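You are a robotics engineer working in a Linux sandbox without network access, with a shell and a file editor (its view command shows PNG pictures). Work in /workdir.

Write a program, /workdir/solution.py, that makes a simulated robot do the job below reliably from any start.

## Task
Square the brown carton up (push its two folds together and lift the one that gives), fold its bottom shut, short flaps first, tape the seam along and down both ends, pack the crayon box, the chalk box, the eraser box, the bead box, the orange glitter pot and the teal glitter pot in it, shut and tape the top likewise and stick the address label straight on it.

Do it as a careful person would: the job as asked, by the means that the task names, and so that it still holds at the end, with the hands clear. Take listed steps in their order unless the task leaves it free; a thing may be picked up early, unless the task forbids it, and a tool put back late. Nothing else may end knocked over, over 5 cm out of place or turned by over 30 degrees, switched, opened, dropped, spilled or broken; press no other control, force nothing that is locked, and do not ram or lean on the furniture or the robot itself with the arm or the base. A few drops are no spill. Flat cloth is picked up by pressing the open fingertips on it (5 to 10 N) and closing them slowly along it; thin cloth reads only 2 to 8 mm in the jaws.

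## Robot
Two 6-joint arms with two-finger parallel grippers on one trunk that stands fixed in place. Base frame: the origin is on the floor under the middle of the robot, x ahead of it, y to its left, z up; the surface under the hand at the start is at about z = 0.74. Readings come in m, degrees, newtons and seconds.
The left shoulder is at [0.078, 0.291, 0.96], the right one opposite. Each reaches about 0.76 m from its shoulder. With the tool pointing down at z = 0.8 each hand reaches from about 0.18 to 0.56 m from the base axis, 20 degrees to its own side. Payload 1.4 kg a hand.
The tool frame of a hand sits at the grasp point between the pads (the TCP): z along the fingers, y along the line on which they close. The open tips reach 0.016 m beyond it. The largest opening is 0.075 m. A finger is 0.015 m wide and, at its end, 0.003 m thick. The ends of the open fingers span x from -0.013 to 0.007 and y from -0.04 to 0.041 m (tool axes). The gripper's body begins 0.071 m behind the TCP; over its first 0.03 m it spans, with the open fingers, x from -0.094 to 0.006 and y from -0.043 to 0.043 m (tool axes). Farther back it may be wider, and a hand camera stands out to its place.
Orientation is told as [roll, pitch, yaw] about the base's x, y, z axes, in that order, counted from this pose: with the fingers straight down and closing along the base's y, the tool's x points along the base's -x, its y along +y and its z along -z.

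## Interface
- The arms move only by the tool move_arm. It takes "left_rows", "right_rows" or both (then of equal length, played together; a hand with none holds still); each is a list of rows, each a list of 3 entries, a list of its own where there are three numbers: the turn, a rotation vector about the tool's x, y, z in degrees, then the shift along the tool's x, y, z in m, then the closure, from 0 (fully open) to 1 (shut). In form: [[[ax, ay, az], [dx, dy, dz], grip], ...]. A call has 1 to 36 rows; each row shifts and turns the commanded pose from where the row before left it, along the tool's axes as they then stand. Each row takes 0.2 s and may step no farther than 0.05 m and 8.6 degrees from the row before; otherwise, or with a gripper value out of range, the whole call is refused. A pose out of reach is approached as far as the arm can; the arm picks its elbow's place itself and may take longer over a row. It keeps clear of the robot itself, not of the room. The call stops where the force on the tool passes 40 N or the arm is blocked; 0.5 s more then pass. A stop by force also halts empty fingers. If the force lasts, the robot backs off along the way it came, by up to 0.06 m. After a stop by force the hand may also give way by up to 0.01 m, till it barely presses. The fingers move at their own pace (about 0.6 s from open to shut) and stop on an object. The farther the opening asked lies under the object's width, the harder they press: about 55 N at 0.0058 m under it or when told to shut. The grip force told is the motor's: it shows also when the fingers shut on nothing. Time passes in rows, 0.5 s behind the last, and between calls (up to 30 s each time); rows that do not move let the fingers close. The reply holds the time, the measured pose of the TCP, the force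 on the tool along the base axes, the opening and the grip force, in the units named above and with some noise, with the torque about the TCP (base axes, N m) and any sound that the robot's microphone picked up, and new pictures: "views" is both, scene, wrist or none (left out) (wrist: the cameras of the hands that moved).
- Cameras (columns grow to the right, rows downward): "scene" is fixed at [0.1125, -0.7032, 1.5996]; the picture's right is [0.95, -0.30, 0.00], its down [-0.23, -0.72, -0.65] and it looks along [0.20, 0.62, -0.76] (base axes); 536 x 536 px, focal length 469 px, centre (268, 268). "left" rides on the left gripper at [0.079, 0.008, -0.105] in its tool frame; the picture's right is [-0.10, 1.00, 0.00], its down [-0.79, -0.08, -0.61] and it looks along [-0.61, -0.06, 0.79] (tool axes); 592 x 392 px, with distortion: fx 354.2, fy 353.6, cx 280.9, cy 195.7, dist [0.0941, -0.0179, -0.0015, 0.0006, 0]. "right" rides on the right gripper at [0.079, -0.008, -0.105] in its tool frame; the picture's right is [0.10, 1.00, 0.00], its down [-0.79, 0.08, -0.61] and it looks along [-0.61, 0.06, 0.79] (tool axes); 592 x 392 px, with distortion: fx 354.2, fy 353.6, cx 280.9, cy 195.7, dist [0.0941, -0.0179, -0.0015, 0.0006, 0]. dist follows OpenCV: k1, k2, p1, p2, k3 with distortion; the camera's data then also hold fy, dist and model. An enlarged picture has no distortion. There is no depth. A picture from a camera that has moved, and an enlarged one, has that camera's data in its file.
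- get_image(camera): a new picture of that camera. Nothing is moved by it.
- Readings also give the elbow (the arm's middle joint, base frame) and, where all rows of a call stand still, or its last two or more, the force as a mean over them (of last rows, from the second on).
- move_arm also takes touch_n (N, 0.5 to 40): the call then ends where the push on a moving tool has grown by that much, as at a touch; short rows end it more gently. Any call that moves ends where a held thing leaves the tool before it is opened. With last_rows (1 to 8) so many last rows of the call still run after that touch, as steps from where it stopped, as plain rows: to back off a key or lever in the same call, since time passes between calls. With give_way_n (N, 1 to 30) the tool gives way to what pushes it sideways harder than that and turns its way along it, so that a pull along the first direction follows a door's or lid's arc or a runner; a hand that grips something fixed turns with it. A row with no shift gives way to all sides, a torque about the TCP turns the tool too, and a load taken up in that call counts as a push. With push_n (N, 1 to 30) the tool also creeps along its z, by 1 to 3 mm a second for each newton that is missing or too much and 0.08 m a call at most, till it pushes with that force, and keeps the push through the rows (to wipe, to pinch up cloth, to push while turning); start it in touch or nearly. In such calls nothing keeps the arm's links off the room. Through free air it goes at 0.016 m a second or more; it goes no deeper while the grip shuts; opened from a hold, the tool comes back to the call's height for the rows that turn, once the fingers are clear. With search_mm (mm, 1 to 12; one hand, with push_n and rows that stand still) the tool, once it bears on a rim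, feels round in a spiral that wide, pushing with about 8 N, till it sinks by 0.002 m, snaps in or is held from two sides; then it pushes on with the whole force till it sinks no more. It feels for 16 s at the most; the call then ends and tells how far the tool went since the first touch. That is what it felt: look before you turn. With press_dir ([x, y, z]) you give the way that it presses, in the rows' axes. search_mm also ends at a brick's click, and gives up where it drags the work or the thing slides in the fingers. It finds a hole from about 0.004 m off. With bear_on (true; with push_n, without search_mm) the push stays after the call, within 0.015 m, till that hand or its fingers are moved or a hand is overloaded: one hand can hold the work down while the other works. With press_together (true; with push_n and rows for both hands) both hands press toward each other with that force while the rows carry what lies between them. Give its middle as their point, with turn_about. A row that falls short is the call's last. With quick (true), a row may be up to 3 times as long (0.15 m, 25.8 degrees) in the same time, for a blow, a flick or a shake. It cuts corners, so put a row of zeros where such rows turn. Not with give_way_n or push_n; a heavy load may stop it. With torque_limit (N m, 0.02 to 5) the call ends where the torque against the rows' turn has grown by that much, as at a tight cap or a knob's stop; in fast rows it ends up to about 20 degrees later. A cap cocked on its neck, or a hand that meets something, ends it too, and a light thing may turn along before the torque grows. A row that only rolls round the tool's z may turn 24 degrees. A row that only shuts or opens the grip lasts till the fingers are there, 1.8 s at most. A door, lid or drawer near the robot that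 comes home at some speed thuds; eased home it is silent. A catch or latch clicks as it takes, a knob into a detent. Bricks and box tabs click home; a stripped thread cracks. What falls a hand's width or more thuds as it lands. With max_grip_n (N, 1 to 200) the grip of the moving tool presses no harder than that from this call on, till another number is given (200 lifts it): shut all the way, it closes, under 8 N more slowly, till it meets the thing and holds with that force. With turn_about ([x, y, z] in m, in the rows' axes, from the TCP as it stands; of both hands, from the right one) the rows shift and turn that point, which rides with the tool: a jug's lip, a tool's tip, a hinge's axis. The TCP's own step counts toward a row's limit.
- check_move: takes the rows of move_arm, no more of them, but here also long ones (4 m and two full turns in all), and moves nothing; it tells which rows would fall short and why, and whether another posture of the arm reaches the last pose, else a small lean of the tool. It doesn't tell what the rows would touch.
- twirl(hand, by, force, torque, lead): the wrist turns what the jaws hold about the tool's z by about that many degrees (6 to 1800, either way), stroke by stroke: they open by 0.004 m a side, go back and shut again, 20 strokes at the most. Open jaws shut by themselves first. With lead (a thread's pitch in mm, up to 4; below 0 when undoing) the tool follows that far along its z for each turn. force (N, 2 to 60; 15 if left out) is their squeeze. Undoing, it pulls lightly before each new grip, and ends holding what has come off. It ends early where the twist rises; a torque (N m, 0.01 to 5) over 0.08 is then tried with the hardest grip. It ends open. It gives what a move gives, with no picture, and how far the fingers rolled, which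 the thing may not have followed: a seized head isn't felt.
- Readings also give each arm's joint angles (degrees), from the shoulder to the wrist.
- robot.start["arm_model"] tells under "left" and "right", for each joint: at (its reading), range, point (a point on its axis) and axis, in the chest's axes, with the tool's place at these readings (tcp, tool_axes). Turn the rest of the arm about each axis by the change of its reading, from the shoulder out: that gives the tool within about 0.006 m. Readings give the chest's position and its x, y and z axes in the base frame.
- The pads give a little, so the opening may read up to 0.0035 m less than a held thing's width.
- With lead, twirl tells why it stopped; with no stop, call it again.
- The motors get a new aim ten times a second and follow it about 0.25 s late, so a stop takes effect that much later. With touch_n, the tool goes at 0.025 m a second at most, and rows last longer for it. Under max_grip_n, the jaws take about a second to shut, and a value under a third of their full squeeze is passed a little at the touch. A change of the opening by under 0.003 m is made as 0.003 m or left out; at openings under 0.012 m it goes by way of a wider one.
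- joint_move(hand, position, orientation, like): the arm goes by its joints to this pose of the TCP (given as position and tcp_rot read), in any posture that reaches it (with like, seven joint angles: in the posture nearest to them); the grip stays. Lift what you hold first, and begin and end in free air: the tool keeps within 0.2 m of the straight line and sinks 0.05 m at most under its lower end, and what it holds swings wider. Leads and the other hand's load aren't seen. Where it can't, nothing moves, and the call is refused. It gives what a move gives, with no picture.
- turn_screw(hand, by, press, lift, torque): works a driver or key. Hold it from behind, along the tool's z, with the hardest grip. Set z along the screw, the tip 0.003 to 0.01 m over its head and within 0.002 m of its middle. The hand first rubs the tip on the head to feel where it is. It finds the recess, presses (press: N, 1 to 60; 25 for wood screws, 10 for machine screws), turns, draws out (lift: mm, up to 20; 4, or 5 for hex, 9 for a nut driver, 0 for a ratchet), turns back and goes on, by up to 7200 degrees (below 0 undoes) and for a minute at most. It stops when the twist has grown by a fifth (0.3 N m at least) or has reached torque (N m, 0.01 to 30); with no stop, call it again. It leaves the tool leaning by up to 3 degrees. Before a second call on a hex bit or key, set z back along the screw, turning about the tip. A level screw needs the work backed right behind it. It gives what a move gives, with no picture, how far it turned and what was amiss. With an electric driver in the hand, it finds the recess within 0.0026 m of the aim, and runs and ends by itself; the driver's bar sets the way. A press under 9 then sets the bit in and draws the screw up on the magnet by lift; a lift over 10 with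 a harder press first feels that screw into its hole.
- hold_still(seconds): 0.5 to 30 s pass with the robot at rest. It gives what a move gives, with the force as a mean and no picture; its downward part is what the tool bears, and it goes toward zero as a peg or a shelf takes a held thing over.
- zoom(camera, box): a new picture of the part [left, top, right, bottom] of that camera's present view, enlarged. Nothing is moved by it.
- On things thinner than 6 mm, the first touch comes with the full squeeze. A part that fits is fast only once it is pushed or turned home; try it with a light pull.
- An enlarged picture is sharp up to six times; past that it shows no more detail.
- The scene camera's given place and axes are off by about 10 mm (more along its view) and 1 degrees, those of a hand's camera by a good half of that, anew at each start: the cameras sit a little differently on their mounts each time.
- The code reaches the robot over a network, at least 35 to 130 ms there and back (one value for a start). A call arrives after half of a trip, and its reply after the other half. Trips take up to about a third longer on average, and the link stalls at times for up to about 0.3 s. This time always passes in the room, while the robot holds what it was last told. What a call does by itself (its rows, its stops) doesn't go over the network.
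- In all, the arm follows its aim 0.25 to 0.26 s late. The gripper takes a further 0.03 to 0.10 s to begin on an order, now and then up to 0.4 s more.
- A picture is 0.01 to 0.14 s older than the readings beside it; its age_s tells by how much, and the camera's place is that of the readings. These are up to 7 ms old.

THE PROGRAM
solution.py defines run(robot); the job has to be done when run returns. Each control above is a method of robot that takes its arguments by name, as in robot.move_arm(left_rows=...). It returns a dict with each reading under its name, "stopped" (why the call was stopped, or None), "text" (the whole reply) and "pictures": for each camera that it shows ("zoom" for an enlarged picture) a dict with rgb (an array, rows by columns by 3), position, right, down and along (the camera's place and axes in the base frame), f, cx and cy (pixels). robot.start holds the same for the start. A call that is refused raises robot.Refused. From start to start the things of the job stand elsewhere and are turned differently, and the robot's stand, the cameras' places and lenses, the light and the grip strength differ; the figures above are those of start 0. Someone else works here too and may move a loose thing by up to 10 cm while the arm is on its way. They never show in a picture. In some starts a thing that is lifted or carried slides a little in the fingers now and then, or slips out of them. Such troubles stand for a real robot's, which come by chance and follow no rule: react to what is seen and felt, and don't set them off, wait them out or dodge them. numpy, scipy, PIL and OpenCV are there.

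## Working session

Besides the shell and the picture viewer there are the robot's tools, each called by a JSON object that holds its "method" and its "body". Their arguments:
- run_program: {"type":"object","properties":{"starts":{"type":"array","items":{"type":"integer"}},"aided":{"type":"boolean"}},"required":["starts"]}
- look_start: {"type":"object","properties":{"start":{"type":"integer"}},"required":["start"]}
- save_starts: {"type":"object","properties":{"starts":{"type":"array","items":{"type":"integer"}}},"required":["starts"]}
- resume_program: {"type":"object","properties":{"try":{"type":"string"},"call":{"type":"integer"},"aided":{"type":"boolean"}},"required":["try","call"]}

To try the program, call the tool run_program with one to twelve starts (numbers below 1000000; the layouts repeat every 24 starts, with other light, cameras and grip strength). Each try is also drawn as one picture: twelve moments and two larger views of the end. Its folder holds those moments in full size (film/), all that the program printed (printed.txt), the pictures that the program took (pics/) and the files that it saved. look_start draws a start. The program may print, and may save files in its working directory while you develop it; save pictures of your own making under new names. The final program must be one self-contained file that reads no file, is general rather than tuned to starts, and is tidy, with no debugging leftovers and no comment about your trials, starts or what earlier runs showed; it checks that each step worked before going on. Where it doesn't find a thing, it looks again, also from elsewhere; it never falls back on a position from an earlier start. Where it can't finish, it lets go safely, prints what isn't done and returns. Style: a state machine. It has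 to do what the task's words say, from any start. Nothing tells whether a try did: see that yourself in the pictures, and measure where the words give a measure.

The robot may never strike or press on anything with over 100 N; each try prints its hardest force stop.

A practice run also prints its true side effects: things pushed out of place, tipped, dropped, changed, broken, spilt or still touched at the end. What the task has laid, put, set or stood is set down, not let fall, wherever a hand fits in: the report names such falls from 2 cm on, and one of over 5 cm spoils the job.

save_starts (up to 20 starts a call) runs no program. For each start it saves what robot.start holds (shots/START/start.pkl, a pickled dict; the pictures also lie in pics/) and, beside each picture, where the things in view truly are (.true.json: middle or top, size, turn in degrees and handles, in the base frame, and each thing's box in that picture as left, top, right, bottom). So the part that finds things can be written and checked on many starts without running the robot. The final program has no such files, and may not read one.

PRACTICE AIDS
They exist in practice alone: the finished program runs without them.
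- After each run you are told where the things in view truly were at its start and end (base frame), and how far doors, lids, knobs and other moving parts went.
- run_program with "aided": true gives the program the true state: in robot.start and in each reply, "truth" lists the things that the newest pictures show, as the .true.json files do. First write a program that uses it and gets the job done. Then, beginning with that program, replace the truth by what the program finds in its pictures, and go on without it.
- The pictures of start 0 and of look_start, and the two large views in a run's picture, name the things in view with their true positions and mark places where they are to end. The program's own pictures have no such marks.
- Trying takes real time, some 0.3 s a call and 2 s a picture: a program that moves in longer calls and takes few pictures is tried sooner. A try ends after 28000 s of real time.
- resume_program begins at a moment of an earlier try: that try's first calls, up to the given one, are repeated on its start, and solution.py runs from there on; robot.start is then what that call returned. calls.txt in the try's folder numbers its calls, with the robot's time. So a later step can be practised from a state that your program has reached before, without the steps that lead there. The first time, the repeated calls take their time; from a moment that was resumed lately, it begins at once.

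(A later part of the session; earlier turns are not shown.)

View /workdir/tmp/m.png

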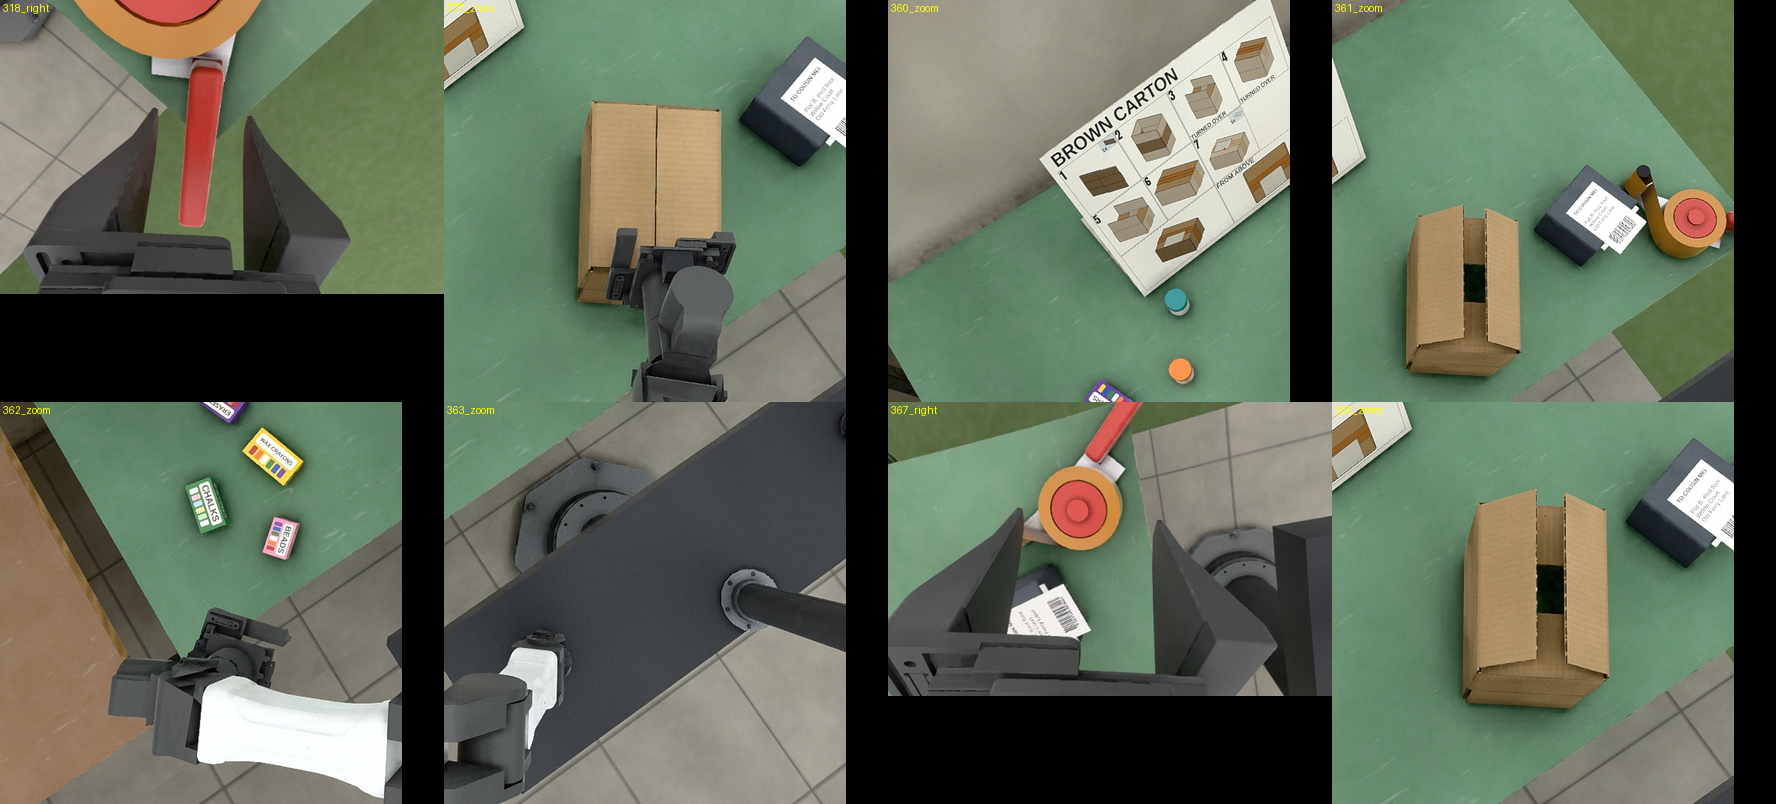

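```bash
cd /workdir && sed -n 8,96p src/e_flat.py; sed -n 88,120p src/c_cam.py; a=runs/170_start337/pics; b=runs/170_start343/pics; c=runs/170_start346/pics; for p in $a $b $c; do ls $p | grep png | sort -n | awk -F_ '$1>88 && $1<125' | tr '\n' ' '; echo; done
```

```text
    ((-.02, s * .1213, HIGH), (.172, s * .1213, HIGH), (0, s, 0), 12),
    ((-.1763, s * .052, LOW), (-.1763, s * .11, LOW), (-1, 0, 0), 5),
    ((.1763, s * .054, HIGH), (.1763, s * .114, HIGH), (1, 0, 0), 5),
    ((s * .1795, -.036, (LOW, HIGH)[s > 0]), (s * .1795, .036, (LOW, HIGH)[s > 0]), (s, 0, 0), 5))])
FLAT_SLITS = strokes([((x, s * .054, HIGH), (x, s * .11, HIGH), (out, 0, 0), 5)
                      for s in (1, -1) for x, out in ((-.0327, 1), (-.0276, -1))])


def board_on_table(inner, near_inner, near_outer, outer):
    drop = near_inner[..., 0] - near_outer[..., 0]
    return np.where(is_board(inner) & is_table(outer) & (drop > 5), drop, 0)


def board_at_slit(inner, near_inner, near_outer, outer):
    drop = near_inner[..., 0] - near_outer[..., 0]
    return np.where(is_board(inner) & (near_outer[..., 0] < .75 * inner[..., 0]) & (drop > 12), drop, 0)


def flat_edges(camera, flat, reach, slits=True):
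    parts = []
    for (points, along, outward), judge in [(FLAT_RIM, board_on_table), (FLAT_SLITS, board_at_slit)][:1 + slits]:
        found, pixels, normals = find_edges(camera, flat @ points, along @ flat.R.T, outward @ flat.R.T,
                                            reach, judge)
        parts.append((points[found], pixels[found], normals[found]))
    return Edges(*(np.vstack(column) for column in zip(*parts)))


def aligned_on_flat(camera, flat, first_reach=45):
    """The flat carton's edges in a picture whose camera may be off by several degrees."""
    def varied(x):
        return camera.placed(Pose(camera.pose.p + x[:3] * .01, from_rotvec(x[3:] * 4) @ camera.pose.R))

    x = np.zeros(6)
    for reach in (first_reach, first_reach / 2, 12, 6, 3, 3):
        edges = flat_edges(varied(x), flat, reach, slits=reach < 7)
        if len(edges.points) < 20:
            return None
        x = least_squares(lambda x: np.r_[edge_misfit(varied(x), edges, flat), x * reach / 12], x,
                          loss="soft_l1", f_scale=max(reach / 8, .4)).x
    return edges if np.median(np.abs(edge_misfit(varied(x), edges, flat))) < 1.1 else None


def spot_flat(camera):
    """Roughly where the flat carton lies in a picture, or None."""
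    step = .005
    points = grid((.05, -.55), (.95, .65), step, TABLE + HIGH)
    pixels = camera.project(points)
    colours = camera.sample(pixels, camera.smooth(1.0))
    evidence = (is_board(colours).astype(np.float32) - is_table(colours)) * camera.shows(pixels)
    offsets = grid((-.25, -.25), (.2501, .2501), step, 0)
    scores = []
    for yaw in range(0, 180, 3):
        beyond = (np.abs(offsets @ rot(Z, yaw))[..., :2] - vec(.178, .119)).max(-1)
        shape = np.where(beyond < 0, 1, np.where(beyond < .02, -.6, 0)).astype(np.float32)
        scores.append(cv2.filter2D(evidence, -1, shape / (beyond < 0).sum(), borderType=cv2.BORDER_CONSTANT))
    turn, row, column = np.unravel_index(np.argmax(scores), np.shape(scores))
    if np.max(scores) < .6:
        return None
    return level(*points[row, column, :2], TABLE, 3.0 * turn)


def facing_of_flat(camera, flat):
    """The flat carton's frame, turned round if its slits lie toward the other end; None if unseen."""
    counts = []
    both = [flat, flat @ level(0, 0, 0, 180)]
    for frame in both:
        edges = aligned_on_flat(camera, frame, 24)
        counts.append(0 if edges is None else int((np.abs(edges.points[:, 0] + .03) < .004).sum()))
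    return both[int(np.argmax(counts))] if max(counts) >= min(counts) + 3 else None


def flat_from_edges(cameras, flat):
    """The flat carton's frame as calibrated cameras see it, or None if they don't agree on it."""
    x = np.zeros(3)

    def varied(x):
        return flat @ level(x[0], x[1], 0, x[2] * 300)

    for reach in (25, 12, 5, 3):
        edges = [flat_edges(camera, varied(x), reach, slits=reach < 7) for camera in cameras]
        points = np.abs(np.vstack([e.points for e in edges]))
        if (points[:, 0] > .175).sum() < 6 or (points[:, 1] > .116).sum() < 12:
            return None
        fit = least_squares(lambda x: np.concatenate([edge_misfit(camera, e, varied(x))
                                                      for camera, e in zip(cameras, edges)] + [x * 20]),
                            x, loss="soft_l1", f_scale=max(reach / 8, .5))
        x = fit.x
    return varied(x) if np.median(np.abs(fit.fun)) < 1.5 else None

        return self.sample(pixels, self.smooth(.6)), seen


def hsv(rgb):
    """Hue in degrees, saturation from 0 to 1 and value from 0 to 255."""
    pixels = np.asarray(rgb, np.float32)
    converted = cv2.cvtColor(pixels.reshape(1, -1, 3), cv2.COLOR_RGB2HSV).reshape(pixels.shape)
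    return converted[..., 0], converted[..., 1], converted[..., 2]


def coloured(rgb, hues, saturations, values=(0, 999)):
    h, s, v = hsv(rgb)
    return (((h - hues[0]) % 360 <= hues[1] - hues[0]) & (s >= saturations[0]) & (s <= saturations[1])
            & (v >= values[0]) & (v <= values[1]))


def is_table(rgb):
    return coloured(rgb, (100, 170), (.11, .45), (35, 999))


def is_board(rgb):
    return coloured(rgb, (20, 46), (.25, .56), (110, 999))


def colour_gains(camera, corners, before=None):
    """The gains that give the table its usual green within an outline. Those from before stay where too little of it shows."""
    table = coloured(camera.rgb, (98, 178), (.13, .4), (70, 999)) & camera.within(corners)
    if table.mean() < (.01 if before is None else .08):
        return before
    gains = TABLE_GREEN / np.median(camera.rgb[table], 0)
    return gains if before is None or table.mean() > .35 or np.ptp(np.log(gains / before)) < .12 else before


091_right.png 094_right.png 098_right.png 101_zoom.png 102_zoom.png 103_zoom.png 104_zoom.png 105_zoom.png 106_zoom.png 107_zoom.png 114_right.png 117_zoom.png 118_zoom.png 119_zoom.png 120_zoom.png 124_right.png 
089_right.png 093_right.png 096_right.png 099_zoom.png 100_zoom.png 104_left.png 107_left.png 110_left.png 114_left.png 117_left.png 121_left.png 
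092_right.png 096_right.png 098_zoom.png 100_zoom.png 101_zoom.png 102_zoom.png 103_zoom.png 104_zoom.png 108_left.png 113_right.png 118_left.png 123_right.png 
```

```bash
cd /workdir; a=runs/170_start337/pics; b=runs/170_start343/pics; c=runs/170_start346/pics; python3 dev/mont.py tmp/m.png 3 .8 $a/102_zoom.png $a/114_right.png $b/100_zoom.png $b/110_left.png $c/100_zoom.png $c/118_left.png
```

```text
(no output)
```

View /workdir/tmp/m.png

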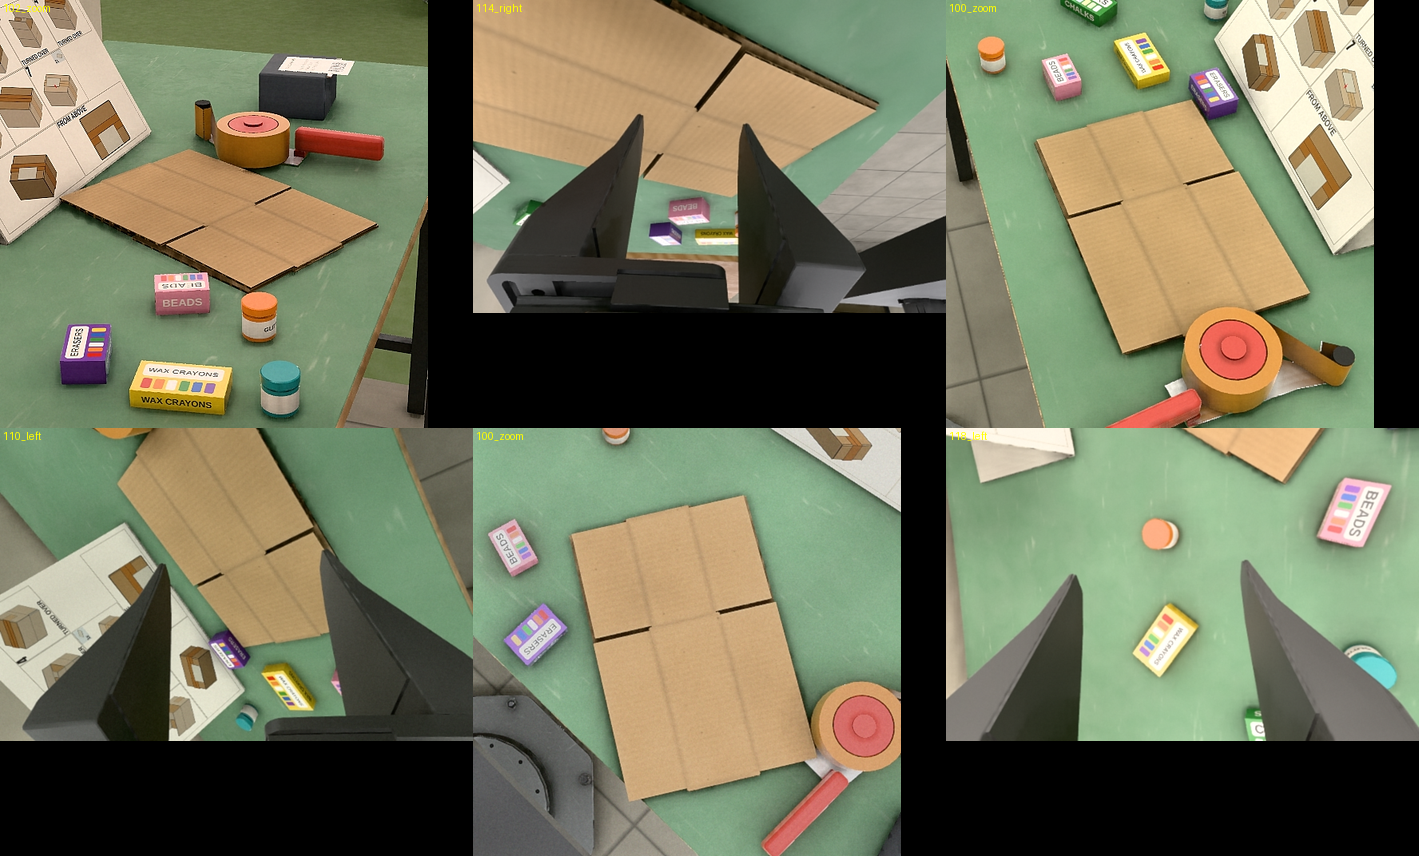

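```bash
cd /workdir/dev && cat > o_3.py <<'E'
exec(open('off.py').read())
from PIL import Image
def cam(run,n,gains=None):
    p='/workdir/runs/%s/pics/%s'%(run,n); d=json.load(open(p+'.json')); d['rgb']=np.array(Image.open(p+'.png').convert('RGB')); c=Camera(d)
    g=colour_gains(c,TABLE_MIDDLE,gains)
    if g is not None: c.rgb=c.rgb*g.astype(np.float32)
    c.g=g; return c
def over(run,k):
    g=cam(run,'000_scene').g; P=[[cam(run,'%03d_zoom'%(k+2*r+c),g) for c in (0,1)] for r in (0,1)]; c=P[0][0]
    c.rgb,c.clear=(np.vstack([np.hstack([getattr(p,part) for p in row]) for row in P]) for part in ('rgb','clear')); return c
E
cat > o_4.py <<'E'
exec(open('o_3.py').read())
c=over('170_start337',103)
for L in (LOOKS['gun'],FALLEN_GUN):
    f=spot(c,L); print('337',ints(1000*f.found.p),round(f.found.yaw),np.round(f[1:],2))
T=level(.483,-.25,TABLE,-2)
for p in ((.032,.03,.056),(.05,.009,.056),(-.09,-.017,.045),(-.09,-.006,.03)): print(np.round(hsv(c.colours((T@vec(*p))[None])[0]),2).ravel())
r='170_start343'; fs=sorted((os.path.basename(f)[:-4] for f in glob.glob('/workdir/runs/'+r+'/pics/*.png')),key=lambda s:int(s.split('_')[0])) if (os:=__import__('os')) else 0
for n in [f for f in fs if 'zoom' in f and (int(f[:3])>90 or int(f[:3]) in (11,))]:
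    c=cam(r,n); s=spot_flat(c); F=s and facing_of_flat(c,s); G=F and flat_from_edges([c],F); e=s and aligned_on_flat(c,F or s); e2=s and aligned_on_flat(c,F or s,24)
    print(n,[x and (ints(1000*x.p[:2]),round(x.yaw,1)) for x in (s,F,G)], e and len(e.points), e2 and len(e2.points))
    if n=='099_zoom': flat=G or F
print([ (n,(e:=aligned_on_flat(cam(r,n),flat)) and len(e.points)) for n in fs if 'zoom' not in n and 0<int(n[:3])<99])
r='170_start346'; c=over(r,101); P=vec(.582,.17,TABLE+GOODS['orange glitter pot'].size[2])
for cc in (c,cam(r,'118_left')):
    f=spot(cc,LOOKS['orange glitter pot']); print(f.found and ints(1000*f.found.p),np.round(f[1:],2))
cc=cam(r,'118_left'); print('pot',np.round(hsv(cc.rgb[128:138,260:270].mean((0,1))),2),'board',np.round(hsv(cc.rgb[15:25,400:410].mean((0,1))),2),cc.g)
print('pot',np.round(hsv(c.colours(P+grid((-.02,-.02),(.021,.021),.01,0))[0]),2)[:2], 'board', np.round(hsv(c.colours(vec((.45,-.08,.75),(.5,-.05,.75)))[0]),2), c.g)
for n in ('gun','feeder',*GOODS): f=spot(c,LOOKS[n]); print(n,np.round(f[1:],2))
E
python3 o_4.py
```

```text
337 (338,-221,740) 121 [0.68 1.14 1.  ]
337 (455,-80,790) 85 [0.97 1.23 1.  ]
[ 26.12   0.35 221.78]
[134.68   0.23 152.54]
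[  1.7    0.38 207.5 ]
[ 11.22   0.92 109.32]
011_zoom [('(500,25)', 93.0), ('(500,25)', -87.0), ('(503,30)', -86.9)] 78 77
099_zoom [('(500,25)', 93.0), ('(500,25)', -87.0), ('(503,31)', -86.9)] 76 76
100_zoom [('(500,25)', 93.0), ('(500,25)', -87.0), ('(503,31)', -86.9)] 75 75
179_zoom [('(500,25)', 93.0), ('(500,25)', -87.0), ('(503,31)', -87.0)] 76 76
180_zoom [('(500,25)', 93.0), ('(500,25)', -87.0), ('(503,31)', -86.9)] 75 75
256_zoom [('(500,25)', 93.0), ('(500,25)', -87.0), ('(503,30)', -86.9)] 75 75
257_zoom [('(500,25)', 93.0), ('(500,25)', -87.0), ('(503,31)', -86.9)] 75 76
331_zoom [('(500,25)', 93.0), ('(500,25)', -87.0), ('(503,31)', -86.9)] 76 75
332_zoom [('(500,25)', 93.0), ('(500,25)', -87.0), ('(503,31)', -86.9)] 76 76
406_zoom [('(500,25)', 93.0), ('(500,25)', -87.0), ('(503,31)', -86.9)] 75 75
407_zoom [('(500,25)', 93.0), ('(500,25)', -87.0), ('(503,31)', -86.9)] 76 76
[('019_left', 55), ('023_left', 64), ('026_left', 43), ('030_left', 54), ('034_left', 30), ('037_left', 59), ('041_left', 73), ('044_left', 66), ('048_left', 71), ('052_left', 54), ('056_left', 50), ('061_right', None), ('065_right', None), ('068_right', None), ('072_right', None), ('075_right', None), ('079_right', None), ('082_right', None), ('086_right', None), ('089_right', None), ('093_right', None), ('096_right', None)]
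(589,149,740) [0.09 1.11 1.  ]
(609,179,740) [0.11 0.72 1.  ]
pot [ 21.29   0.42 187.73] board [ 34.35   0.38 178.55] [0.737 0.777 0.808]
pot [[[106.45 128.07 132.81 131.02 129.89]
  [ 19.17  35.37 129.26 132.8  129.65]
  [ 19.01  19.32 106.96 128.33 132.19]
  [ 18.3   19.43  90.88 128.69 129.19]
  [ 19.43  26.21 122.7  127.22 133.23]]

 [[  0.17   0.21   0.23   0.21   0.21]
  [  0.41   0.3    0.21   0.23   0.23]
  [  0.4    0.4    0.19   0.22   0.23]
  [  0.38   0.39   0.21   0.2    0.21]
  [  0.4    0.36   0.21   0.22   0.24]]] board [[ 33.18  33.56]
 [  0.38   0.39]
 [176.17 174.48]] [0.885 0.893 0.917]
gun [0.89 1.62 1.  ]
feeder [1.   1.68 1.  ]
crayon box [0.23 1.11 1.  ]
chalk box [0.19 0.85 1.  ]
eraser box [0.36 1.53 1.  ]
bead box [0.27 1.28 1.  ]
orange glitter pot [0.09 1.11 1.  ]
teal glitter pot [0.68 1.62 1.  ]
```

```bash
cd /workdir; ls; cat dev/o_3.py; cat dev/o_4.py; diff <(cat solution.py) old/clean_170.py | head
```

```text
__pycache__
dev
old
pics
runs
shots
solution.py
src
src_129
src_160
src_162
src_168
src_170
start0
tmp
exec(open('off.py').read())
from PIL import Image
def cam(run,n,gains=None):
    p='/workdir/runs/%s/pics/%s'%(run,n); d=json.load(open(p+'.json')); d['rgb']=np.array(Image.open(p+'.png').convert('RGB')); c=Camera(d)
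    g=colour_gains(c,TABLE_MIDDLE,gains)
    if g is not None: c.rgb=c.rgb*g.astype(np.float32)
    c.g=g; return c
def over(run,k):
    g=cam(run,'000_scene').g; P=[[cam(run,'%03d_zoom'%(k+2*r+c),g) for c in (0,1)] for r in (0,1)]; c=P[0][0]
    c.rgb,c.clear=(np.vstack([np.hstack([getattr(p,part) for p in row]) for row in P]) for part in ('rgb','clear')); return c
exec(open('o_3.py').read())
c=over('170_start337',103)
for L in (LOOKS['gun'],FALLEN_GUN):
    f=spot(c,L); print('337',ints(1000*f.found.p),round(f.found.yaw),np.round(f[1:],2))
T=level(.483,-.25,TABLE,-2)
for p in ((.032,.03,.056),(.05,.009,.056),(-.09,-.017,.045),(-.09,-.006,.03)): print(np.round(hsv(c.colours((T@vec(*p))[None])[0]),2).ravel())
r='170_start343'; fs=sorted((os.path.basename(f)[:-4] for f in glob.glob('/workdir/runs/'+r+'/pics/*.png')),key=lambda s:int(s.split('_')[0])) if (os:=__import__('os')) else 0
for n in [f for f in fs if 'zoom' in f and (int(f[:3])>90 or int(f[:3]) in (11,))]:
    c=cam(r,n); s=spot_flat(c); F=s and facing_of_flat(c,s); G=F and flat_from_edges([c],F); e=s and aligned_on_flat(c,F or s); e2=s and aligned_on_flat(c,F or s,24)
    print(n,[x and (ints(1000*x.p[:2]),round(x.yaw,1)) for x in (s,F,G)], e and len(e.points), e2 and len(e2.points))
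    if n=='099_zoom': flat=G or F
print([ (n,(e:=aligned_on_flat(cam(r,n),flat)) and len(e.points)) for n in fs if 'zoom' not in n and 0<int(n[:3])<99])
r='170_start346'; c=over(r,101); P=vec(.582,.17,TABLE+GOODS['orange glitter pot'].size[2])
for cc in (c,cam(r,'118_left')):
    f=spot(cc,LOOKS['orange glitter pot']); print(f.found and ints(1000*f.found.p),np.round(f[1:],2))
cc=cam(r,'118_left'); print('pot',np.round(hsv(cc.rgb[128:138,260:270].mean((0,1))),2),'board',np.round(hsv(cc.rgb[15:25,400:410].mean((0,1))),2),cc.g)
print('pot',np.round(hsv(c.colours(P+grid((-.02,-.02),(.021,.021),.01,0))[0]),2)[:2], 'board', np.round(hsv(c.colours(vec((.45,-.08,.75),(.5,-.05,.75)))[0]),2), c.g)
for n in ('gun','feeder',*GOODS): f=spot(c,LOOKS[n]); print(n,np.round(f[1:],2))
```

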